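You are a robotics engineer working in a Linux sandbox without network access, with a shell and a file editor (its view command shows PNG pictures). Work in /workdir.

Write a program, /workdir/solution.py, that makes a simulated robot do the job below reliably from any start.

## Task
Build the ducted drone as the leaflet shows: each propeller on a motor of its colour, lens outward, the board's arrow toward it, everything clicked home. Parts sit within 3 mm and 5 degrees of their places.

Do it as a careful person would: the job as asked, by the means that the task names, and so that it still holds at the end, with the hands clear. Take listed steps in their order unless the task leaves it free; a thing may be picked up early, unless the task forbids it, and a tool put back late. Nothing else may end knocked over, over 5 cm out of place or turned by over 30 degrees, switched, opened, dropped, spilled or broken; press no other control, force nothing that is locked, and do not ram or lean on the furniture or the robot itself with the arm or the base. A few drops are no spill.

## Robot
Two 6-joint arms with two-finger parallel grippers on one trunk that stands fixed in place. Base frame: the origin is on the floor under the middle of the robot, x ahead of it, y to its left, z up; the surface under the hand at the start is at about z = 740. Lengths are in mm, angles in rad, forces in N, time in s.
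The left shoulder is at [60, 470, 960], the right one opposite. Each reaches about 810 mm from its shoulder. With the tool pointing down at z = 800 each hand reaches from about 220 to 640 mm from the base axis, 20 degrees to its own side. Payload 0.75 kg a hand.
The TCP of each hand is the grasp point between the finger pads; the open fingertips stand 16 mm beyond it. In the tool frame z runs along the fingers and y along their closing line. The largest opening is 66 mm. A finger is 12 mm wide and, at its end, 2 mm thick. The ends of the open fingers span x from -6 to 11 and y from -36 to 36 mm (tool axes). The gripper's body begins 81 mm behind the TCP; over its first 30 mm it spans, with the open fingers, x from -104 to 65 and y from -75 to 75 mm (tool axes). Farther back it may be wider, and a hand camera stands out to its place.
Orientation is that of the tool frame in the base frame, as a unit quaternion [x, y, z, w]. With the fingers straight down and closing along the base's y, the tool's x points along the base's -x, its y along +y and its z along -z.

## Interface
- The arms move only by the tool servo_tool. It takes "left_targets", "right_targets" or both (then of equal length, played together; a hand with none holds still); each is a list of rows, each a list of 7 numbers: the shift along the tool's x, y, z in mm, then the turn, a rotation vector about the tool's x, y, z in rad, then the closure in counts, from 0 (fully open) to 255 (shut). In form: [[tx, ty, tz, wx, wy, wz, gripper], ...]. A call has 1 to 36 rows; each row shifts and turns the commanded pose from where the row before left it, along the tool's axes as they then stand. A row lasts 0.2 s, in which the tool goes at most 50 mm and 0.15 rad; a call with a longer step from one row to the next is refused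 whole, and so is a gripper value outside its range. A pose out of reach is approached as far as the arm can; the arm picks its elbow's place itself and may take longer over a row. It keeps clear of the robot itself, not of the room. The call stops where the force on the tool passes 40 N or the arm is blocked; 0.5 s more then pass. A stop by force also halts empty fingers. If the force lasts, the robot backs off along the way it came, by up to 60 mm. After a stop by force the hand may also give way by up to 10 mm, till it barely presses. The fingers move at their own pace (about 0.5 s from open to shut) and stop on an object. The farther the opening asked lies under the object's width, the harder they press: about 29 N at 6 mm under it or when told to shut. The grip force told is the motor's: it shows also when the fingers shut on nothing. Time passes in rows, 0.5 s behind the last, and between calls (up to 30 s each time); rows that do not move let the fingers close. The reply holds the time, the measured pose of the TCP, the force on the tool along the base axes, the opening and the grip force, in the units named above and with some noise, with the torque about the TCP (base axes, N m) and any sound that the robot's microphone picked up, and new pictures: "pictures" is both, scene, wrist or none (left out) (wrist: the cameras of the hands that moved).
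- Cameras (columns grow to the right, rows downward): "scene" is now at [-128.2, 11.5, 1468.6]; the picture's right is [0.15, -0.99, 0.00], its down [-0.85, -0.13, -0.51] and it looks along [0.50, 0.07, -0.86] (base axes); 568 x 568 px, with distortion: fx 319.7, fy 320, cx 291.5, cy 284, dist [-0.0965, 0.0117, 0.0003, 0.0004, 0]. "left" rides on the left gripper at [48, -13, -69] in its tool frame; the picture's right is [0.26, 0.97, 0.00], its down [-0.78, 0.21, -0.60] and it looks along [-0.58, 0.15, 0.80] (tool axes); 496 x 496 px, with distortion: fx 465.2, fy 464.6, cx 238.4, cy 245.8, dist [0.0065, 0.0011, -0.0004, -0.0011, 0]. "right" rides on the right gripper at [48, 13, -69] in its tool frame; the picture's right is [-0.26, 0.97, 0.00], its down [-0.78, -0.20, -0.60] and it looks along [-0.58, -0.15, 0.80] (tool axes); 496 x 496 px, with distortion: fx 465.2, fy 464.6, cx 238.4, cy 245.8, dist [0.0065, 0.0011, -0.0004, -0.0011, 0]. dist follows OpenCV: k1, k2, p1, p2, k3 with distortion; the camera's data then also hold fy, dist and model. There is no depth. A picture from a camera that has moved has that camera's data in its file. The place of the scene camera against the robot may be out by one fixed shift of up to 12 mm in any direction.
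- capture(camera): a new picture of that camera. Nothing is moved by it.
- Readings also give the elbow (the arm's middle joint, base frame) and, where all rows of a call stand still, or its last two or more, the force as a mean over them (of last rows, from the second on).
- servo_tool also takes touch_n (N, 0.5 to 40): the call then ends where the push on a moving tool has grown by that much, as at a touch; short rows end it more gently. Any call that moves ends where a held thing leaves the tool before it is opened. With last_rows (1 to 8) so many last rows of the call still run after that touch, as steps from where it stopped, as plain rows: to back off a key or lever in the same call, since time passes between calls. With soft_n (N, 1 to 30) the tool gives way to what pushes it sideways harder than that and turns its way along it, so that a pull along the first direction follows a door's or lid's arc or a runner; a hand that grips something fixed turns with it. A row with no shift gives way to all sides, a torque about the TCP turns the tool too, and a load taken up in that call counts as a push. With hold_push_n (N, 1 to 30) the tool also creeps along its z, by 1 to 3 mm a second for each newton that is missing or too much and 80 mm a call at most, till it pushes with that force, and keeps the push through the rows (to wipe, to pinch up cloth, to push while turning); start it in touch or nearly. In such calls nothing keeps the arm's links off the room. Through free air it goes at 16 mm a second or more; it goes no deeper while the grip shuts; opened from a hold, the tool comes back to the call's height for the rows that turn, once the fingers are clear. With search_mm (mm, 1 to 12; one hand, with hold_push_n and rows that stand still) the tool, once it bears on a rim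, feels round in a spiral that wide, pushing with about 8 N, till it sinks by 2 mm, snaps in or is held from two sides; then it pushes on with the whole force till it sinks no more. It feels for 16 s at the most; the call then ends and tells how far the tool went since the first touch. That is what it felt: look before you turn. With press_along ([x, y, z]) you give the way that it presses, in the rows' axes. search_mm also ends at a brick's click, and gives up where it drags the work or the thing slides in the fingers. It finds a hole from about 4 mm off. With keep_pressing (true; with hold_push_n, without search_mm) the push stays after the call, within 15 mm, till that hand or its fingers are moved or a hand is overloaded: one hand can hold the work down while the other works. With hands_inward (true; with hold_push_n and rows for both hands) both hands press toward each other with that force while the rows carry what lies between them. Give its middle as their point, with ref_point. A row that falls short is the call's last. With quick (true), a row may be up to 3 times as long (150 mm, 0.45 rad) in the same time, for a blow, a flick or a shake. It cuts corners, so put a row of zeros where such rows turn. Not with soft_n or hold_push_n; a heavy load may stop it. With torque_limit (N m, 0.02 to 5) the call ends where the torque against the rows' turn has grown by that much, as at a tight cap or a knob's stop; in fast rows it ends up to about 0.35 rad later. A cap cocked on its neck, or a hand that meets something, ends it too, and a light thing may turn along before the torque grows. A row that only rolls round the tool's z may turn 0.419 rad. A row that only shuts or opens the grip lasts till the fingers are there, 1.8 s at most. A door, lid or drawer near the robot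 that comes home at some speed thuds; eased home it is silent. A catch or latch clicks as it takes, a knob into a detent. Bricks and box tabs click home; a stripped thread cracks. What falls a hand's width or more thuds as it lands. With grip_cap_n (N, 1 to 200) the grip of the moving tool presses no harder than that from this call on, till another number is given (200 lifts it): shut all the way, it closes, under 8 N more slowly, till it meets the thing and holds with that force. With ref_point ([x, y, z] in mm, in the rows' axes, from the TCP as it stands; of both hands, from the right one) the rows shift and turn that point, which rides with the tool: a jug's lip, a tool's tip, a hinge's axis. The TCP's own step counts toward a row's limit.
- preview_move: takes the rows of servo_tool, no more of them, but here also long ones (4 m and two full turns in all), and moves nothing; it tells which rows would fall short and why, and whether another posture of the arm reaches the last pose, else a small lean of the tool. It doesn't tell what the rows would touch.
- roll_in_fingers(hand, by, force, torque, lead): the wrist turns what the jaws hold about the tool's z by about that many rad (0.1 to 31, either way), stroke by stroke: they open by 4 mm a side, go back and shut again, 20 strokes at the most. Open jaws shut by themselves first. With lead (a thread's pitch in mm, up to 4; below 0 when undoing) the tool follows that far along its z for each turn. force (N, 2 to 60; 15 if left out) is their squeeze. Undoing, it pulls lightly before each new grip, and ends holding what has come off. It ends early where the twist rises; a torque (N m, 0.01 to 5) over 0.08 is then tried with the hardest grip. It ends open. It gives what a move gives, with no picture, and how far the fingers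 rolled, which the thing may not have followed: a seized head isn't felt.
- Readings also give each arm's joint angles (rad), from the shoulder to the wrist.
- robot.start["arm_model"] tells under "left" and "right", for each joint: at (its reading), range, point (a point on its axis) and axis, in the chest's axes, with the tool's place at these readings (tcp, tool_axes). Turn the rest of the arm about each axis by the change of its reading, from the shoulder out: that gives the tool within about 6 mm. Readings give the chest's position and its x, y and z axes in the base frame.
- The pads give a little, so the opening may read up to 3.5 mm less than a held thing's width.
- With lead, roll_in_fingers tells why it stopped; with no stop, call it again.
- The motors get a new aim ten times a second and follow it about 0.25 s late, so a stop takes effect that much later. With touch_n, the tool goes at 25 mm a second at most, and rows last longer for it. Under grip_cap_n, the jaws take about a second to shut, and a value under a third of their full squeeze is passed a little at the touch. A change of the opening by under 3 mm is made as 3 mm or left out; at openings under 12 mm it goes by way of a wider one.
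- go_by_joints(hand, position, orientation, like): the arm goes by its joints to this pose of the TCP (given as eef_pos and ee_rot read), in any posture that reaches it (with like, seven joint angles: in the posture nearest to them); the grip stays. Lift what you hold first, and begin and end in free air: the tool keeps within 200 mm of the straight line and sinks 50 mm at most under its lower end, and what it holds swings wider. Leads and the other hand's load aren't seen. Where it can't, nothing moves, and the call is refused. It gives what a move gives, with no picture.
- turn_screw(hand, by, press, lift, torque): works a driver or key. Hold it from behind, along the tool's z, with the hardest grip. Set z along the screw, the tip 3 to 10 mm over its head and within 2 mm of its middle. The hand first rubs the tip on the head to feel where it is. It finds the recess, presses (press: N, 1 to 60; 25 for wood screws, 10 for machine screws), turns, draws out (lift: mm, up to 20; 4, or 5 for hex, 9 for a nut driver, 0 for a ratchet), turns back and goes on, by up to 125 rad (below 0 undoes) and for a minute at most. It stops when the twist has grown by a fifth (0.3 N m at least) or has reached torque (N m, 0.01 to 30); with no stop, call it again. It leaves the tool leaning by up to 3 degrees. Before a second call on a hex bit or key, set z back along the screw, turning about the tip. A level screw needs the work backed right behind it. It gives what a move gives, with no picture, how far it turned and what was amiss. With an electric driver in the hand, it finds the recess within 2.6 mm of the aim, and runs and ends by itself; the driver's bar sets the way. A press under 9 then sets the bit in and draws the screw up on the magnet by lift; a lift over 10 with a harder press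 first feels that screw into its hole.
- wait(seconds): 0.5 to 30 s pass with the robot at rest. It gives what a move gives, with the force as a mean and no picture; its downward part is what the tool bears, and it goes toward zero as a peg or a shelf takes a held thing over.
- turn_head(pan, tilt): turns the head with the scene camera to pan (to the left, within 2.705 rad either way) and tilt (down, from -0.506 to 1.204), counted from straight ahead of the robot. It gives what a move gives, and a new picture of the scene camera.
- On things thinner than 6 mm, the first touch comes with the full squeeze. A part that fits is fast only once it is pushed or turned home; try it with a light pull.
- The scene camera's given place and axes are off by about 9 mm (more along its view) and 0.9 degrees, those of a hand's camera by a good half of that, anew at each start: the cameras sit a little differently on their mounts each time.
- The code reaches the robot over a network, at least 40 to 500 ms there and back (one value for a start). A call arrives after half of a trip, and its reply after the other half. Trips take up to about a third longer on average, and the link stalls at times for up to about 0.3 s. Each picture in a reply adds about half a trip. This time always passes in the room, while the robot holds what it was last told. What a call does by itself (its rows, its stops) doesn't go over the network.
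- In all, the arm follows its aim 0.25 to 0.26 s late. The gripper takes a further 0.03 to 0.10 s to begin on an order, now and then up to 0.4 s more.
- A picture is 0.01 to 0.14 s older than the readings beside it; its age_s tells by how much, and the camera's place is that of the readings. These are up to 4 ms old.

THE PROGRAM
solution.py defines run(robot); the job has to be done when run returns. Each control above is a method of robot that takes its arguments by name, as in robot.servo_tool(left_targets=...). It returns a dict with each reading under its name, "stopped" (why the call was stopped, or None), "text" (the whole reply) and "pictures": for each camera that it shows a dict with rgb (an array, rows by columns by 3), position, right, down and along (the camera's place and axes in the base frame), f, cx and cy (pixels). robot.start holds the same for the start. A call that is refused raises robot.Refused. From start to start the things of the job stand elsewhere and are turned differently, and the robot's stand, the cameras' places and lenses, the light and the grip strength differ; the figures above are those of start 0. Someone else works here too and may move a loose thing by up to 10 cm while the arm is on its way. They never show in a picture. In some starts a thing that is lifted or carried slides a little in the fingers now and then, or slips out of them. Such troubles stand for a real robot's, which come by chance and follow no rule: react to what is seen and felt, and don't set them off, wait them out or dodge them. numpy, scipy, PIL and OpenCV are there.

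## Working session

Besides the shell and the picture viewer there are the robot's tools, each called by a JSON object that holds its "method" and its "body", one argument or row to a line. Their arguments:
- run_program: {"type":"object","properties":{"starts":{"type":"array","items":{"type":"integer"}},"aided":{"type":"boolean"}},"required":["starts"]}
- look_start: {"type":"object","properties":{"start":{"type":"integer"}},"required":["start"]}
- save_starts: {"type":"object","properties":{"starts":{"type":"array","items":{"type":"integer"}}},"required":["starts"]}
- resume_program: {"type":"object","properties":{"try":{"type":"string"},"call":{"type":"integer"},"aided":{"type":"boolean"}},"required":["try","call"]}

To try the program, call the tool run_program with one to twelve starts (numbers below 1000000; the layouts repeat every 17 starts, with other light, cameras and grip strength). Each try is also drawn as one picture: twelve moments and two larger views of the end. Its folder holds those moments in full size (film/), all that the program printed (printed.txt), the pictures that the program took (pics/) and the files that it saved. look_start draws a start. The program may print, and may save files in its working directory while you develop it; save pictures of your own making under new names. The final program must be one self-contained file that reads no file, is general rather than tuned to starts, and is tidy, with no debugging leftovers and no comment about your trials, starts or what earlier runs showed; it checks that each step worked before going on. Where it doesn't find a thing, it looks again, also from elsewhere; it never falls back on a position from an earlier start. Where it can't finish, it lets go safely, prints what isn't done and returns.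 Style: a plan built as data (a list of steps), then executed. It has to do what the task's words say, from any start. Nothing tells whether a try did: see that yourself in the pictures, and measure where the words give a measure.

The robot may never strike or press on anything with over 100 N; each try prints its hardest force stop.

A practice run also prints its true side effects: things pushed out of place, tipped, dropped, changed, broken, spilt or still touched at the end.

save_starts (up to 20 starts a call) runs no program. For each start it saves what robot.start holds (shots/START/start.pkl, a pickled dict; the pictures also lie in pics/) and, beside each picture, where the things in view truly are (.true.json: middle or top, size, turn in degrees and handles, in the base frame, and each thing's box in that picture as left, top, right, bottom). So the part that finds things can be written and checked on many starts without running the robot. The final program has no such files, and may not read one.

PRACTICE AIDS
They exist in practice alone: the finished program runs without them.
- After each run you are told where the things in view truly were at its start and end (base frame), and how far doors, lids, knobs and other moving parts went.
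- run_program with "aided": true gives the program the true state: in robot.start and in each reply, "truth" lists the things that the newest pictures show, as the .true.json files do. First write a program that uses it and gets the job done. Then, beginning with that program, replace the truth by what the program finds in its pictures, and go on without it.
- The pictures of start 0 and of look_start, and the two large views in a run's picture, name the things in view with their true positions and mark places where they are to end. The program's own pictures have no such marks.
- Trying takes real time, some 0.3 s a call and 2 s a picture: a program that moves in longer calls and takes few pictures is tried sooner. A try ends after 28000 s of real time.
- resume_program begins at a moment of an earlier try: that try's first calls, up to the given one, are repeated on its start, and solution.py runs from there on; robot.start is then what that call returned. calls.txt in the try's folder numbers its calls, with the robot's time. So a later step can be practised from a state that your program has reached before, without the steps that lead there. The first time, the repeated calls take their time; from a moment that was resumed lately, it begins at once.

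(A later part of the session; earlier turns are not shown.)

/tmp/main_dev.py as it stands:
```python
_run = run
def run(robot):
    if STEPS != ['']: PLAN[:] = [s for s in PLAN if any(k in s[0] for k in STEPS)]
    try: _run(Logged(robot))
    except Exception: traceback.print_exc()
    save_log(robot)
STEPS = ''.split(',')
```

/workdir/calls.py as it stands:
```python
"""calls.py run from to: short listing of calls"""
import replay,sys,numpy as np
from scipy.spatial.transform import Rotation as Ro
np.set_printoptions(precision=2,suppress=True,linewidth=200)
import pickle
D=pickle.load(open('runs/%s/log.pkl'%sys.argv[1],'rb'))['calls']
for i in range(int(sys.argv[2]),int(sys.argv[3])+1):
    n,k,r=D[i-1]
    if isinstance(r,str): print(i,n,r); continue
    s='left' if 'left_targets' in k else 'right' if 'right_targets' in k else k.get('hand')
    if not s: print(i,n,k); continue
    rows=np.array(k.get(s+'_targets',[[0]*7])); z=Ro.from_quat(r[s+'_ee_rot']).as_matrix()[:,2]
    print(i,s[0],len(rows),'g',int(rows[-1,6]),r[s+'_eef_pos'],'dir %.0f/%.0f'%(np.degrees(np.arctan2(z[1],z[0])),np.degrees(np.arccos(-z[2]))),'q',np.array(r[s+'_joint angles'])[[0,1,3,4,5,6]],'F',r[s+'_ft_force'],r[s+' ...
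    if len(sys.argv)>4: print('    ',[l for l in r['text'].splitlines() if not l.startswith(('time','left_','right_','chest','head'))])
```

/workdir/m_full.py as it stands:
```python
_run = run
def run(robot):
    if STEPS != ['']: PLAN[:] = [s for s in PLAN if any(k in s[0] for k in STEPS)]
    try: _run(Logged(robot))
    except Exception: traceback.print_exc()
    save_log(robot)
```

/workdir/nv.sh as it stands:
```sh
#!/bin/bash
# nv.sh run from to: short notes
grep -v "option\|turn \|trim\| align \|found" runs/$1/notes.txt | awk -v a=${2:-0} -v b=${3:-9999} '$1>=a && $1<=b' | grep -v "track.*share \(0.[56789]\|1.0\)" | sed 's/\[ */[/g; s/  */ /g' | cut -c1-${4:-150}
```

{"method": "run_program", "body": {
  "starts": [0,3,7]
}}

```text
start 0: the program ran to its end; ended at 563 s after 219 calls; force stops 1, the hardest at 40 N; side effects: none; picture: runs/019_start0/film.png
truly, at the start (base frame, mm): ducted drone chassis middle [485.0, 48.0, 753.0], turned -91.0 degrees; flight board middle [445.0, -141.0, 756.0], turned -90.0 degrees; duct middle [401.0, 406.0, 757.0], turned -107.0 degrees; small green propeller middle [330.0, -151.0, 758.0], turned -90.0 degrees; duct middle [514.0, 371.0, 757.0], turned -107.0 degrees; small pink propeller middle [378.0, -151.0, 758.0], turned -90.0 degrees; duct middle [367.0, 293.0, 757.0], turned -107.0 degrees; small pink propeller middle [330.0, -255.0, 758.0], turned -90.0 degrees; duct middle [480.0, 259.0, 757.0], turned -107.0 degrees; small green propeller middle [378.0, -255.0, 758.0], turned -90.0 degrees; nose camera middle [442.0, -207.0, 758.0], turned -90.0 degrees; tail antenna middle [295.0, -133.0, 753.0], turned 77.0 degrees; canopy middle [519.0, -172.0, 758.0], turned 88.0 degrees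; clip-in battery middle [552.0, -238.0, 757.0], turned -164.0 degrees; small parts tray middle [442.0, -203.0, 749.0], turned -90.0 degrees; duct tray middle [441.0, 332.0, 745.0], turned -107.0 degrees
truly, at the end (base frame, mm): ducted drone chassis middle [314.0, 2.0, 753.0], turned -95.0 degrees; duct middle [355.0, 296.0, 757.0], turned -98.0 degrees; small green propeller middle [328.0, -169.0, 758.0], turned -87.0 degrees; duct middle [466.0, 285.0, 757.0], turned -95.0 degrees; small pink propeller middle [494.0, -376.0, 744.0], turned 178.0 degrees; duct middle [333.0, 152.0, 757.0], turned -100.0 degrees; small pink propeller middle [333.0, -272.0, 758.0], turned -66.0 degrees; duct middle [456.0, 169.0, 757.0], turned -94.0 degrees; small green propeller middle [381.0, -270.0, 758.0], turned -87.0 degrees; nose camera middle [348.0, -255.0, 758.0], turned -107.0 degrees; tail antenna middle [293.0, -151.0, 753.0], turned 79.0 degrees; canopy middle [314.0, 1.0, 760.0], turned 85.0 degrees; clip-in battery middle [314.0, 1.0, 778.0], turned -94.0 degrees; duct tray middle [402.0, 226.0, 745.0], turned -95.0 degrees; small parts tray middle [442.0, -215.0, 749.0], turned -87.0 degrees
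52 Setback on the way to fit the canopy: the canopy is not where it was
133 Setback on the way to fit pink propeller 1: the right arm cannot reach
167 Setback on the way to fit pink propeller 1: the fingers did not close on the pink propeller 1 as they should
183 Setback on the way to fit pink propeller 1: the fingers did not close on the pink propeller 1 as they should
212 Setback on the way to fit pink propeller 1: the fingers did not close on the pink propeller 1 as they should
Not done: fit pink propeller 1; flip duct; fit duct 2; end

start 3: the program ran to its end; ended at 657 s after 226 calls; force stops 1, the hardest at 40 N; side effects: none; picture: runs/019_start3/film.png
truly, at the start (base frame, mm): ducted drone chassis middle [553.0, 49.0, 753.0], turned 21.0 degrees; flight board middle [485.0, -157.0, 756.0], turned -79.0 degrees; duct middle [436.0, 411.0, 757.0], turned -95.0 degrees; small green propeller middle [373.0, -187.0, 758.0], turned -79.0 degrees; duct middle [553.0, 400.0, 757.0], turned -95.0 degrees; small pink propeller middle [420.0, -179.0, 758.0], turned -79.0 degrees; duct middle [438.0, 286.0, 757.0], turned -100.0 degrees; small pink propeller middle [392.0, -290.0, 758.0], turned -79.0 degrees; duct middle [542.0, 282.0, 757.0], turned -95.0 degrees; small green propeller middle [439.0, -281.0, 758.0], turned -79.0 degrees; nose camera middle [527.0, -118.0, 758.0], turned 107.0 degrees; tail antenna middle [469.0, -111.0, 754.0], turned 51.0 degrees; canopy middle [566.0, -155.0, 758.0], turned -79.0 degrees; clip-in battery middle [612.0, -266.0, 757.0], turned -125.0 degrees; small parts tray middle [493.0, -218.0, 749.0], turned -79.0 degrees; duct tray middle [489.0, 347.0, 745.0], turned -95.0 degrees
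truly, at the end (base frame, mm): ducted drone chassis middle [383.0, -1.0, 753.0], turned 5.0 degrees; duct middle [436.0, 411.0, 757.0], turned -95.0 degrees; small green propeller middle [373.0, -187.0, 758.0], turned -79.0 degrees; duct middle [553.0, 400.0, 757.0], turned -95.0 degrees; duct middle [438.0, 286.0, 757.0], turned -100.0 degrees; small pink propeller middle [392.0, -289.0, 758.0], turned -79.0 degrees; duct middle [542.0, 282.0, 757.0], turned -95.0 degrees; small green propeller middle [439.0, -281.0, 758.0], turned -79.0 degrees; nose camera middle [526.0, -117.0, 758.0], turned 107.0 degrees; tail antenna middle [469.0, -111.0, 754.0], turned 54.0 degrees; canopy middle [384.0, -1.0, 760.0], turned 5.0 degrees; clip-in battery middle [384.0, -1.0, 778.0], turned 5.0 degrees; duct tray middle [489.0, 347.0, 745.0], turned -95.0 degrees; small parts tray middle [492.0, -218.0, 749.0], turned -79.0 degrees
155 Setback on the way to fit pink propeller 1: the fingers did not close on the pink propeller 1 as they should
168 Setback on the way to fit pink propeller 1: the fingers did not close on the pink propeller 1 as they should
184 Setback on the way to fit pink propeller 1: the right arm was stopped: stopped in row 7 (right hand): the force on the tool passed its limit at 40 N (the readings are from after the stop) (hand on the other arm); the commanded pose is now the measured one
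225 Setback on the way to fit pink propeller 1: the pink propeller 1 is nowhere to be seen
Not done: fit pink propeller 1; flip duct; fit duct 2; end

start 7: the program ran to its end; ended at 562 s after 206 calls; force stops 1, the hardest at 40 N; side effects: none; picture: runs/019_start7/film.png
truly, at the start (base frame, mm): ducted drone chassis middle [537.0, 36.0, 753.0], turned 180.0 degrees; flight board middle [496.0, -164.0, 756.0], turned -95.0 degrees; duct middle [428.0, 390.0, 757.0], turned 172.0 degrees; small green propeller middle [380.0, -164.0, 758.0], turned -95.0 degrees; duct middle [548.0, 373.0, 757.0], turned -100.0 degrees; small pink propeller middle [427.0, -168.0, 758.0], turned -95.0 degrees; duct middle [445.0, 255.0, 757.0], turned -92.0 degrees; small pink propeller middle [370.0, -268.0, 758.0], turned -95.0 degrees; duct middle [563.0, 251.0, 757.0], turned -92.0 degrees; small green propeller middle [418.0, -272.0, 758.0], turned -95.0 degrees; nose camera middle [486.0, -230.0, 758.0], turned -95.0 degrees; tail antenna middle [482.0, -92.0, 748.0], turned -81.0 degrees; canopy middle [574.0, -150.0, 758.0], turned 90.0 degrees; clip-in battery middle [671.0, -134.0, 752.0], turned -15.0 degrees; small parts tray middle [487.0, -226.0, 749.0], turned -95.0 degrees; duct tray middle [505.0, 312.0, 745.0], turned -92.0 degrees
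truly, at the end (base frame, mm): ducted drone chassis middle [399.0, 17.0, 753.0], turned -180.0 degrees; duct middle [428.0, 390.0, 757.0], turned 172.0 degrees; small green propeller middle [380.0, -164.0, 758.0], turned -95.0 degrees; duct middle [548.0, 373.0, 757.0], turned -100.0 degrees; small pink propeller middle [490.0, -373.0, 744.0], turned -117.0 degrees; duct middle [445.0, 255.0, 757.0], turned -92.0 degrees; small pink propeller middle [370.0, -268.0, 758.0], turned -95.0 degrees; duct middle [563.0, 251.0, 757.0], turned -92.0 degrees; small green propeller middle [418.0, -272.0, 758.0], turned -95.0 degrees; nose camera middle [486.0, -230.0, 758.0], turned -95.0 degrees; tail antenna middle [482.0, -92.0, 748.0], turned -81.0 degrees; canopy middle [399.0, 17.0, 760.0], turned -180.0 degrees; clip-in battery middle [399.0, 17.0, 778.0], turned 180.0 degrees; duct tray middle [505.0, 312.0, 745.0], turned -92.0 degrees; small parts tray middle [487.0, -226.0, 749.0], turned -95.0 degrees
152 Setback on the way to fit pink propeller 1: the fingers did not close on the pink propeller 1 as they should
164 Setback on the way to fit pink propeller 1: the fingers did not close on the pink propeller 1 as they should
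178 Setback on the way to fit pink propeller 1: the fingers did not close on the pink propeller 1 as they should
192 Setback on the way to fit pink propeller 1: the fingers did not close on the pink propeller 1 as they should
193 Setback on the way to clear the hands: the left arm was stopped: stopped in row 5 (left hand): the force on the tool passed its limit at 40 N (the readings are from after the stop) (hand on the other arm); the commanded pose is now the measured one
Not done: fit pink propeller 1; flip duct; fit duct 2; end
```

```bash
cd /workdir && ./nv.sh 019_start0 118 168 170; python calls.py 019_start0 126 150 | cut -c1-220
```

```text
121 went to 15.20 [0.19 -0.04 -0.06 0. 0.4 12.11] [2.1 2.4 1.2]
124 went to 0.00 [0.19 -0.1 0.04 0.07 0.35 7.01] [-2. -5.8 3.5]
125 went to 0.00 [0.37 -0.19 0.03 0.22 0.59 5.97] [-1.3 -2.3 5.1]
126 went to 0.00 [0.31 -0.15 0.07 0.22 0.59 5.66] [-3.4 -7.4 5.5]
127 pressed 11 [317.25 34.3 782.41] [6.1 10.6 12.8] 57.10
128 TEXT heard: snap
128 pressed 17 [316.42 32.11 778.28] [6.6 11.8 16.4] 57.10
131 checked [0.27 -0.14 0.52 0.07 0.14 -0.94]
131 STEP flip prop time 379
131 STEP fit pink propeller 1 time 379
131 taking pink propeller 1 8.57 right
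132 track right pink propeller 1 share 0.00 hits 0 odd 15.6 blur 27/5 [0.62 -0.98 0.37 -6.11 -19.14 -12.4 ] (379.0 -169.5 750.8) yaw 91.1 tilt 178.8
132 track right pink propeller 1 share 0.00 hits 0 odd 12.9 blur 31/9 [1.05 -0.14 -0.43 -6.21 -19.02 -13.16] (379.0 -170.1 751.3) yaw 92.3 tilt 178.7
133 SETBACK the right arm cannot reach 
137 taking pink propeller 1 9.94 right
143 grip pink propeller 1 gap 8.80 off [0.1 0.23 -0.02 0.88 -0.77 0.48]
145 meeting 34.48 (330.0 70.0 870.0) yaw 80.0 tilt 90.0
147 track left left fingers share 0.17 hits 30 odd 0.1 blur 0/0 [0.02 -0. -0. 0.04 -0.02 0.02] (344.7 136.0 868.8) yaw -99.9 tilt 90.0
153 TEXT the left wrist leant on something, up to 4 N
154 TEXT the left wrist leant on something, up to 11 N
155 TEXT the left wrist leant on something, up to 10 N
156 TEXT the left wrist leant on something, up to 8 N
157 TEXT the left wrist leant on something, up to 6 N
158 TEXT the left wrist leant on something, up to 7 N
159 TEXT the left wrist leant on something, up to 7 N
160 TEXT the left wrist leant on something, up to 7 N
161 TEXT the left wrist leant on something, up to 6 N
167 grip pink propeller 1 gap 13.90 off [1.05 -1.65 0.19 -1.75 -1.85 -0.5 ]
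167 SETBACK the fingers did not close on the pink propeller 1 as they should 
126 r 5 g 255 [315.7, 37.5, 801.6] dir 86/8 q [ 1.08  0.85  1.1   0.06  1.06 -0.52] F [-3.4, -7.4, 5.5] 57.1 
127 r 5 g 255 [315.6, 37.5, 798.9] dir 85/8 q [ 1.09  0.85  1.11  0.06  1.05 -0.51] F [6.1, 10.6, 12.8] 57.1 
128 r 5 g 255 [314.7, 35.4, 794.8] dir 86/8 q [ 1.09  0.86  1.12  0.06  1.04 -0.52] F [6.6, 11.8, 16.4] 57.1 
129 r 1 g 255 [314.8, 35.4, 794.9] dir 86/8 q [ 1.09  0.86  1.12  0.06  1.04 -0.52] F [-0.6, -0.3, 2.3] 57.1 
130 r 3 g 0 [315.3, 35.4, 795.0] dir 84/8 q [ 1.09  0.86  1.12  0.06  1.04 -0.52] F [0.8, 1.6, 0.7] 66.0 
131 r 7 g 0 [314.9, 33.7, 820.9] dir 86/7 q [ 1.09  0.82  1.1   0.05  1.11 -0.52] F [-0.8, -1.2, -2.4] 66.0 
132 r 19 g 0 [375.1, -151.5, 839.0] dir 89/24 q [ 0.65  0.38  1.9   0.55  0.67 -1.38] F [0.9, 0.8, 1.8] 66.0 
133 r 12 g 0 [373.8, -147.6, 801.1] dir 55/25 q [ 0.76  0.41  2.03  0.29  0.3  -0.48] F [1.1, 1.1, 1.9] 66.0 
134 r 1 g 139 [372.9, -146.7, 800.8] dir 56/25 q [ 0.76  0.41  2.03  0.31  0.3  -0.5 ] F [-0.1, 0.7, 2.0] 29.9 
135 r 7 g 139 [372.4, -147.3, 822.8] dir 57/24 q [ 0.76  0.36  2.02  0.26  0.37 -0.44] F [-0.7, -0.7, -5.1] 29.9 
136 l 1 g 73 [292.4, 497.9, 1007.1] dir -47/2 q [-0.14 -0.41  2.16  0.03  1.38 -0.15] F [1.9, 0.7, -0.7] 47.3 
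137 l 3 g 73 [292.2, 497.9, 1007.2] dir -47/2 q [-0.14 -0.41  2.15  0.03  1.38 -0.15] F [-2.3, -0.7, -1.4] 47.3 
138 r 21 g 0 [382.9, -140.1, 835.3] dir -119/24 q [ 0.84  0.81  1.12 -0.09  1.62 -0.13] F [1.1, 2.5, 1.3] 66.0 
139 r 6 g 0 [382.7, -139.7, 799.1] dir -119/24 q [ 0.84  0.87  1.14 -0.09  1.54 -0.13] F [1.5, 1.7, 2.5] 66.0 
140 r 8 g 139 [382.1, -140.6, 772.5] dir -119/24 q [ 0.84  0.92  1.14 -0.09  1.49 -0.13] F [1.7, 2.0, 2.3] 29.9 
141 r 3 g 139 [382.7, -141.4, 772.3] dir -119/24 q [ 0.83  0.92  1.14 -0.09  1.49 -0.13] F [-1.4, -1.2, 1.5] 29.9 
142 r 1 g 139 [383.1, -141.8, 770.9] dir -119/24 q [ 0.83  0.92  1.15 -0.1   1.49 -0.12] F [2.9, 3.0, 1.3] 29.9 
143 r 3 g 255 [382.8, -141.9, 770.8] dir -119/24 q [ 0.83  0.92  1.15 -0.09  1.49 -0.12] F [-3.8, -3.2, 1.3] 8.8 
144 r 6 g 255 [382.2, -143.2, 782.8] dir -119/24 q [ 0.83  0.9   1.14 -0.09  1.52 -0.13] F [0.1, -1.5, -3.4] 8.8 
145 r 6 g 255 [383.5, -142.1, 812.1] dir -119/24 q [ 0.83  0.85  1.13 -0.09  1.57 -0.13] F [0.4, 0.2, -3.2] 8.8 
146 r 28 g 255 [325.1, 64.8, 875.0] dir 89/66 q [ 0.93  0.63  1.71  1.97  0.61 -2.01] F [5.2, 5.5, -3.8] 8.8 
147 l 21 g 0 [353.2, 153.1, 866.5] dir -98/90 q [0.35 0.71 2.08 1.77 1.5  0.58] F [-2.3, 0.9, 2.5] 66.0 
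148 l 6 g 0 [349.0, 117.7, 867.9] dir -98/90 q [0.45 0.72 2.05 1.87 1.46 0.59] F [-2.0, 8.3, 8.6] 66.0 
149 l 3 g 139 [348.6, 117.3, 868.9] dir -98/91 q [0.46 0.72 2.05 1.87 1.47 0.59] F [2.4, 7.4, 10.4] 29.9 
150 l 3 g 139 [348.1, 117.2, 868.8] dir -98/91 q [0.46 0.72 2.05 1.87 1.47 0.58] F [3.9, 8.8, 13.3] 29.9 
```

View /workdir/runs/019_start0/film.png

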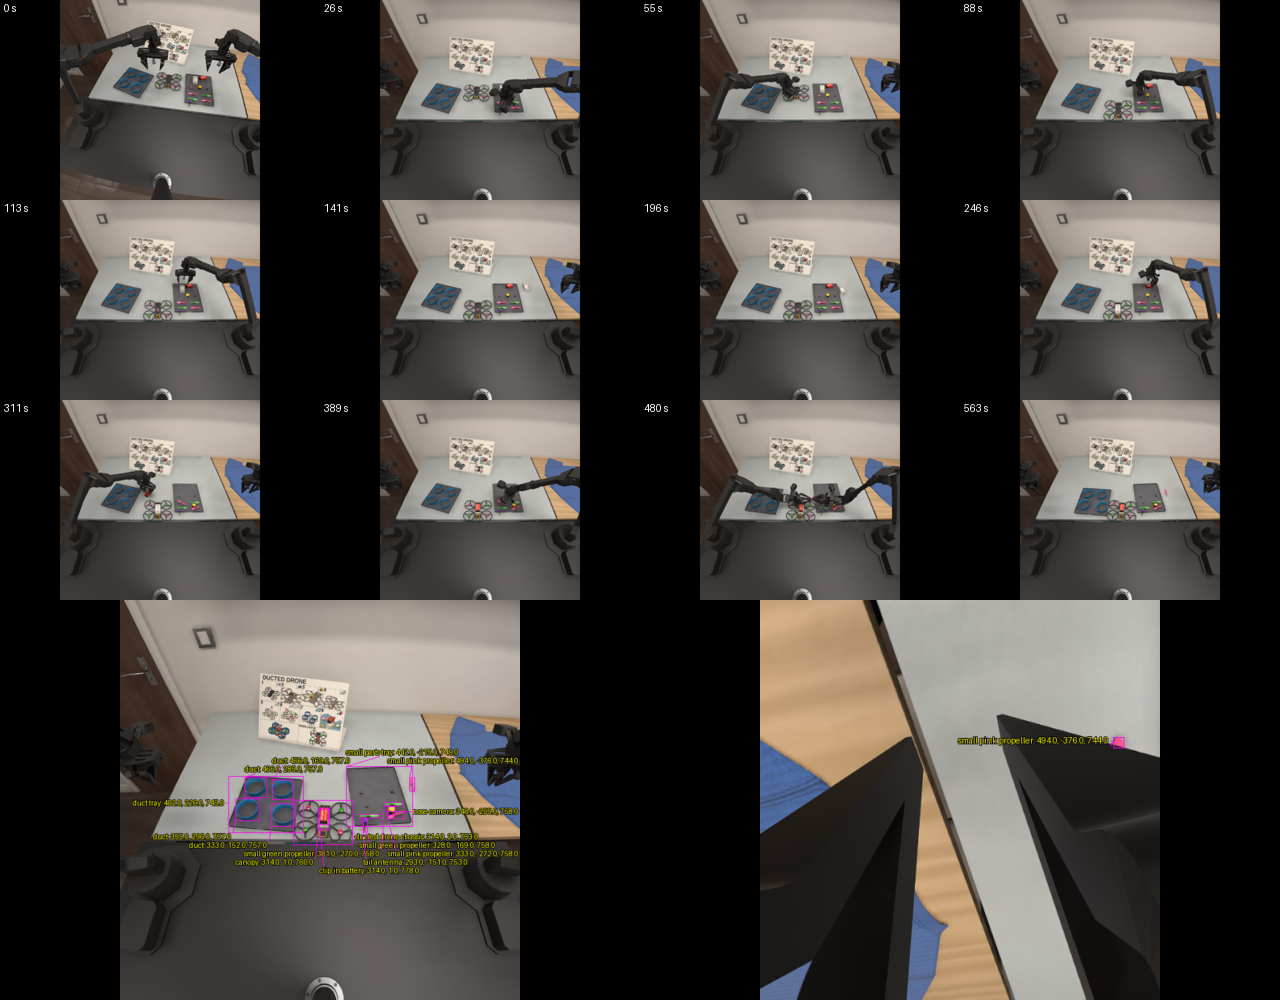

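```bash
cd /workdir && ls && wc -l src/* && cat build.py mk.sh && cat src/a_geometry.py src/b_shapes.py
```

```text
an2.py
bench.py
blade.py
blade2.py
blade3.py
body.py
body2.py
body3.py
build.py
calls.py
cam.py
dev.py
devtail.py
e1.py
ed.py
heard.py
idlib.py
kin.py
lay.py
m_drop.py
m_flip.py
m_full.py
m_probe.py
m_steps.py
m_survey.py
mk.sh
models.py
mont.py
nv.sh
obs.py
off.py
old
pfit.py
pics
plan_test.py
pv.py
replay.py
rp.py
runs
s2.py
shares.py
shots
snap.py
snaps
solution.py
src
st1.py
start0
t1.py
t10.py
t11.py
t12.py
t13.py
t14.py
t15.py
t16.py
t2.py
t3.py
t4.py
t5.py
t6.py
t7.py
t8.py
t9.py
v
vis.py
   107 src/a_geometry.py
   181 src/b_shapes.py
   232 src/c_pictures.py
   104 src/c_s_kinds.py
   370 src/d_robot.py
   280 src/e_world.py
   246 src/f_choosing.py
   318 src/g_skills.py
   168 src/h_job.py
  2006 total
"""build.py [dev main file]: joins src/*.py into solution.py; with no argument it is the final form."""
import glob,sys,re
def source(): return ''.join(open(f).read() for f in sorted(glob.glob('/workdir/src/*.py')))
def final(): return ''.join(l for l in source().splitlines(True) if not l.rstrip().endswith('# dev')).rstrip('\n')+'\n'
def dev(main=None): return source()+'\n'+open('/workdir/devtail.py').read()+(open(main).read() if main else '')
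if __name__=='__main__':
    a=sys.argv[1:]
    open('/workdir/solution.py','w').write(final() if not a else dev(None if a[0]=='dev' else a[0]))
    compile(open('/workdir/solution.py').read(),'solution.py','exec')
#!/bin/bash
# mk.sh "step words,comma separated"
(cat m_full.py; echo "STEPS = '$1'.split(',')") > /tmp/main_dev.py && python build.py /tmp/main_dev.py
"""Builds the ducted drone with two arms, guided by the scene camera and the hand cameras.

Lengths are in mm and angles in rad, unless a name says degrees. A pose is a 4 x 4 matrix. The pose of a hand is
that of its tip frame: the tool's axes, with the origin midway between the fingertips.
"""
import functools
import itertools
from collections import namedtuple

import cv2
import numpy as np
from scipy import ndimage
from scipy.spatial.transform import Rotation

TABLE = 740.0
UP = np.array([0.0, 0.0, 1.0])


class Setback(Exception):
    """An attempt did not work; the step can be tried again."""


# ====================================================================== poses
def rot(vector):
    return cv2.Rodrigues(np.asarray(vector, float).reshape(3))[0]


def rotvec(R):
    return Rotation.from_matrix(R).as_rotvec()


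def rx(angle):
    return rot([angle, 0, 0])


def ry(angle):
    return rot([0, angle, 0])


def rz(angle):
    return rot([0, 0, angle])


def righting(direction):
    """The shortest turn that makes a direction point up."""
    axis = np.cross(direction, UP) + (1e-9, 0, 0)
    return rot(axis / length(axis) * np.arctan2(length(axis), direction[2]))


def pose(R=None, p=(0, 0, 0)):
    T = np.eye(4)
    T[:3, 3] = p
    if R is not None:
        T[:3, :3] = R
    return T


def flat(x=0.0, y=0.0, z=0.0, degrees=0.0):
    return pose(rz(np.radians(degrees)), (x, y, z))


def pointing_down(p, yaw_degrees, lean_degrees):
    """A hand at p whose fingers lean from straight down toward the given compass direction."""
    return pose(rz(np.radians(yaw_degrees)) @ ry(np.radians(180 - lean_degrees)), p)


def raised(T, height):
    return flat(z=height) @ T


def inv(T):
    return pose(T[:3, :3].T, -T[:3, :3].T @ T[:3, 3])


def apply(T, points):
    return np.asarray(points, float) @ T[:3, :3].T + T[:3, 3]


def nudge(step, about=(0, 0, 0)):
    """The move made of a turn (step[:3]) round a point and a shift (step[3:])."""
    R = rot(step[:3])
    return pose(R, about - R @ about + step[3:])


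def twist(T, about):
    """The turn round a point and the shift that make up the move T."""
    return np.r_[rotvec(T[:3, :3]), apply(T, about) - about]


def lever(R, origin, point):
    """Maps a small move given in the axes R round origin to the same move in base axes round point."""
    return np.block([[R, np.zeros((3, 3))], [np.cross(R.T, point - origin).T, R]])


def spread(degrees, mm):
    """The covariance of a small turn and shift."""
    return np.diag(np.r_[np.broadcast_to(np.radians(degrees), 3), np.broadcast_to(mm, 3)] ** 2)


def length(vector):
    return float(np.linalg.norm(vector))


def heading(vector):
    return float(np.degrees(np.arctan2(vector[1], vector[0])))


# ====================================================================== shapes
PLAIN, LIGHT, BLACK, DARK, SLATE, DULL, WHITE, PINK, GREEN, YELLOW, GOLD, BLUE, RED, PURPLE = range(14)
HUES = {PINK: (337, 15), GREEN: (112, 30), YELLOW: (45, 14), GOLD: (37, 16), BLUE: (203, 18), RED: (3, 14),
        PURPLE: (272, 24)}
SHADES = {BLACK: 0, DARK: 1, SLATE: 2, DULL: 3, LIGHT: 4, WHITE: 4}


class Mesh:
    """Quads with a material each, and the edges between them with the quad on either side."""

    def __init__(self, points, quads, material, edges, sides):
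        self.points, self.quads, self.material, self.edges, self.sides = points, quads, material, edges, sides
        corners = points[quads]
        normals = np.cross(corners[:, 2] - corners[:, 0], corners[:, 3] - corners[:, 1])
        self.normals = normals / (np.linalg.norm(normals, axis=1, keepdims=True) + 1e-12)
        self.heights = (self.normals * corners[:, 0]).sum(1)

    def moved(self, T):
        return Mesh(apply(T, self.points), self.quads, self.material, self.edges, self.sides)

    def at(self, x=0.0, y=0.0, z=0.0, degrees=0.0):
        return self.moved(flat(x, y, z, degrees))

    def cloud(self):
        """Points along all edges, a few millimetres apart."""
        a, b = self.points[self.edges].transpose(1, 0, 2)
        count = np.ceil(np.linalg.norm(b - a, axis=1) / 3 + 1e-6).astype(int)
        edge = np.repeat(np.arange(len(a)), count)
        share = (np.arange(len(edge)) - np.repeat(np.cumsum(count) - count, count)) / count[edge]
        points = a[edge] + share[:, None] * (b - a)[edge]
        return points[np.unique(np.round(points / 3), axis=0, return_index=True)[1]]


def loft(loops, materials):
    """A skin over closed loops that run anticlockwise, from the underside to the top."""
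    loops = np.array(loops, float)
    bands, n = len(loops) - 1, loops.shape[1]
    b, i = np.divmod(np.arange(bands * n), n)
    here, on = b * n + i, b * n + (i + 1) % n
    edges = np.r_[np.c_[here, on], np.c_[here, here + n]]
    sides = np.r_[np.c_[here, (here - n) % (bands * n)], np.c_[here, b * n + (i - 1) % n]]
    return Mesh(loops.reshape(-1, 3), np.c_[here, on, on + n, here + n],
                np.repeat(np.broadcast_to(materials, bands), n), edges, sides)


def join(meshes):
    points = np.cumsum([0] + [len(m.points) for m in meshes])
    quads = np.cumsum([0] + [len(m.quads) for m in meshes])
    return Mesh(np.vstack([m.points for m in meshes]), np.vstack([m.quads + a for m, a in zip(meshes, points)]),
                np.hstack([m.material for m in meshes]), np.vstack([m.edges + a for m, a in zip(meshes, points)]),
                np.vstack([m.sides + a for m, a in zip(meshes, quads)]))


def lathe(profile, materials, n=24):
    """A turned body from (radius, height) pairs."""
    a = np.arange(n) * 2 * np.pi / n
    swell = 1 + (np.pi / n) ** 2 / 3
    return loft([np.c_[swell * r * np.cos(a), swell * r * np.sin(a), np.full(n, z)] for r, z in profile], materials)


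def block(half_x, half_y, radius, profile, materials):
    """A body with a rounded oblong section from (inset, height) pairs; an inset of None closes it."""
    per = 4 if radius else 1
    a = np.radians(np.repeat([0, 90, 180, 270], per) + np.tile(np.linspace(0, 90, per), 4))
    sx, sy = np.repeat([1, -1, -1, 1], per), np.repeat([1, 1, -1, -1], per)
    loops = []
    for inset, z in profile:
        if inset is None:
            loops.append(np.tile([0, 0, z], (len(a), 1)))
        else:
            r = max(radius - inset, 0.01) if radius else 0
            loops.append(np.c_[sx * (half_x - inset - r) + r * np.cos(a), sy * (half_y - inset - r) + r * np.sin(a),
                               np.full(len(a), z)])
    return loft(loops, materials)


def box(half_x, half_y, low, high, materials, radius=0.0):
    return block(half_x, half_y, radius, [(None, low), (0, low), (0, high), (None, high)], materials)


def cylinder(radius, low, high, materials, n=24):
    return lathe([(0, low), (radius, low), (radius, high), (0, high)], materials, n)


def patch(corners, z, material):
    loop = np.c_[np.array(corners, float), np.full(len(corners), z)]
    middle = np.tile(loop.mean(0), (len(loop), 1))
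    return loft([middle, loop, middle], material)


def oblong(half_x, half_y):
    return [(half_x, half_y), (-half_x, half_y), (-half_x, -half_y), (half_x, -half_y)]


# Each part has its underside at z = 0 and x toward the drone's nose.
MOTORS = {(47, 64): PINK, (47, -64): GREEN, (-47, 64): GREEN, (-47, -64): PINK}
NOSE, TAIL, DECK, BELL_TOP, POCKET = 57.0, -56.0, 7.0, 19.7, 26.0


def chassis_shape():
    top = [PLAIN, PLAIN, SLATE]
    frame = block(13.1, 14.1, 0, [(2.5, 0), (0, 0), (0, 5.2), (1.1, 5.2), (2.5, 3.8), (2.5, 0)], YELLOW)
    socket = lathe([(4.7, 0), (7.5, 0), (7.5, 9), (5.8, 9), (4.7, 7.9), (4.7, 0)], GOLD)
    parts = [box(71, 21, -4, 0, top, 6).at(1), frame.at(NOSE), socket.at(TAIL)]
    for (x, y), colour in MOTORS.items():
        pod = [lathe([(37.4, -4), (42.85, -4), (42.85, 0), (37.4, 0), (37.4, -4)], top + [PLAIN], 48),
               cylinder(4, -DECK, -4, PLAIN, 6), cylinder(10.3, -4, 0, PLAIN, 12), cylinder(8.2, 0, 3.6, PLAIN, 12),
               lathe([(0, 3.6), (9.2, 3.6), (9.2, 10.7), (7.2, 12.7), (0, 12.7)], colour), cylinder(1, 12.7, 20, PLAIN, 6)]
        for turn, half in (0, 32), (120, 19.2), (-120, 19.2):
            spoke = join([box(half, 3.55, -4, 0, top).at(half), box(1.5, 3.5, 0, 6, PLAIN).at(38.5)])
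            pod.append(spoke.at(degrees=heading((-x, -y)) + turn))
        parts += [join(pod).at(x, y), cylinder(1.2, 0, 11, PLAIN, 6).at(*np.sign([x, y]) * 10),
                  box(2, 1.5, 0, 9, PLAIN).at(*np.sign([x, y]) * (31.5, 14.5))]
    return join(parts).at(z=DECK)


def board_shape():
    grommet = lathe([(0, 4.3), (3.04, 4.3), (3.04, 6.5), (2.54, 7), (0, 7)], RED, 16)
    return join([box(14.5, 14.5, 2.7, 4.3, PLAIN, 2.5), box(5.5, 5.5, 4.3, 5.7, BLACK),
                 patch([(5.2, 0), (-0.1, 4.5), (-0.1, -4.5)], 5.8, WHITE), patch(oblong(2.6, 1.6), 5.8, WHITE).at(-2.6)]
                + [grommet.at(x, y) for x, y in oblong(10, 10)])


def camera_shape():
    profile = [(None, 0), (1.8, 0), (0.5, 0.5), (0, 1.8), (0, 24.2), (0.5, 25.5), (1.8, 26), (None, 26)]
    lens = cylinder(6.8, 0, 8, [DARK, DARK, PLAIN]).moved(pose(ry(np.pi / 2), (10, 0, 15.7)))
    return join([block(10, 11, 1.8, profile, YELLOW), lens])


def canopy_shape():
    parts = [block(38, 19, 2, [(None, 0), (0, 0), (0, 18), (1, 19), (None, 19)], [PLAIN, DULL, WHITE, WHITE]),
             block(32.05, 18.1, 0, [(2.5, 19), (0, 19), (0, 26.2), (1.1, 26.2), (2.5, 24.8), (2.5, 19)], WHITE)]
    vent = patch(oblong(1.2, 4), 19.1, BLACK).moved(pose(rx(np.pi / 2), (0, 0, 8)))
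    half = join([patch(oblong(2.5, 5), 19.2, GOLD).at(20)] + [vent.at(x) for x in range(-18, 19, 6)])
    return join(parts + [half, half.at(degrees=180)])


def antenna_shape():
    return join([lathe([(0, 0), (3, 0), (3.8, 0.8), (3.8, 12), (0, 12)], GOLD, 16), cylinder(2.2, 12, 35, DARK, 10),
                 lathe([(0, 35), (5.7, 35), (7.8, 37.1), (7.8, 52.9), (5.7, 55), (0, 55)], PURPLE)])


def propeller_shape(colour, hand):
    pitch, loops = rx(hand * np.radians(19)), []
    for r, half in (4.5, 0), (4.5, 2.7), (11, 5.5), (18, 6.7), (25, 6), (32, 4.4), (35.5, 3), (37.5, 0):
        thick = 0.6 if half else 0
        loops.append(np.array([(r, half, 0), (r, 0, thick), (r, -half, 0), (r, 0, -thick)]) @ pitch.T + (0, 0, 4.6))
    blade = loft(loops, colour)
    hub = lathe([(0, 0), (5.35, 0), (5.35, 9), (1.05, 9), (0, 9)], [colour, colour, colour, PLAIN])
    return join([hub, blade, blade.at(degrees=180)])


def duct_shape():
    return lathe([(40, 0), (42.5, 0), (43, 24), (40, 24), (40, 0)], BLUE, 64)


def battery_shape():
    profile = [(None, -29), (1, -29), (0, -28), (0, -26.8), (0, 26.8), (0, 28), (1, 29), (None, 29)]
    return block(12, 15, 1.6, profile, [PLAIN] * 3 + [RED] + [PLAIN] * 3).moved(pose(ry(np.pi / 2), (0, 0, 12)))


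LABEL = np.stack(np.meshgrid(np.arange(-22, 23), np.arange(-11, 12), 24), -1)[:, :, 0]


def tray_shape(half_x, half_y, stands=()):
    tile = patch(oblong(half_x / 5 - 0.6, half_y / 5 - 0.6), 5, SLATE)
    floor = [tile.at((half_x - 3) * i / 5, (half_y - 3) * j / 5) for i in range(-4, 5, 2) for j in range(-4, 5, 2)]
    walls = [box(half / 5, 1.5, 0, 11, SLATE).at(half * i / 5, away - 1.5).at(degrees=turn) for i in range(-4, 5, 2)
             for half, away, turns in ((half_x, half_y, (0, 180)), (half_y, half_x, (90, 270))) for turn in turns]
    return join(floor + walls + [cylinder(radius, 5, top, PLAIN, 8).at(x, y) for x, y, radius, top in stands])


def fingers_shape(gap):
    sections = [(-76, -32, 24, 4.5, 30, 30), (-63, -30, 24.3, 4.5, 30, 30), (-52.6, -23.7, 15.2, 5.1, 25.4, 20),
                (0, -5, 5, -0.07, 1.65, 1.65)]
    loops = [[(front, inner, z), (front, outer, z), (back, outer_back, z), (back, inner, z)]
             for z, back, front, inner, outer, outer_back in sections]
    loops = np.array([[(0, 10, -76)] * 4] + loops + [[(0, 1, 0)] * 4]) + (0, gap / 2, 0)
    return join([loft(side, [PLAIN] * 3 + [BLACK] * 2) for side in (loops, loops[:, ::-1] * (1, -1, 1))])
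```

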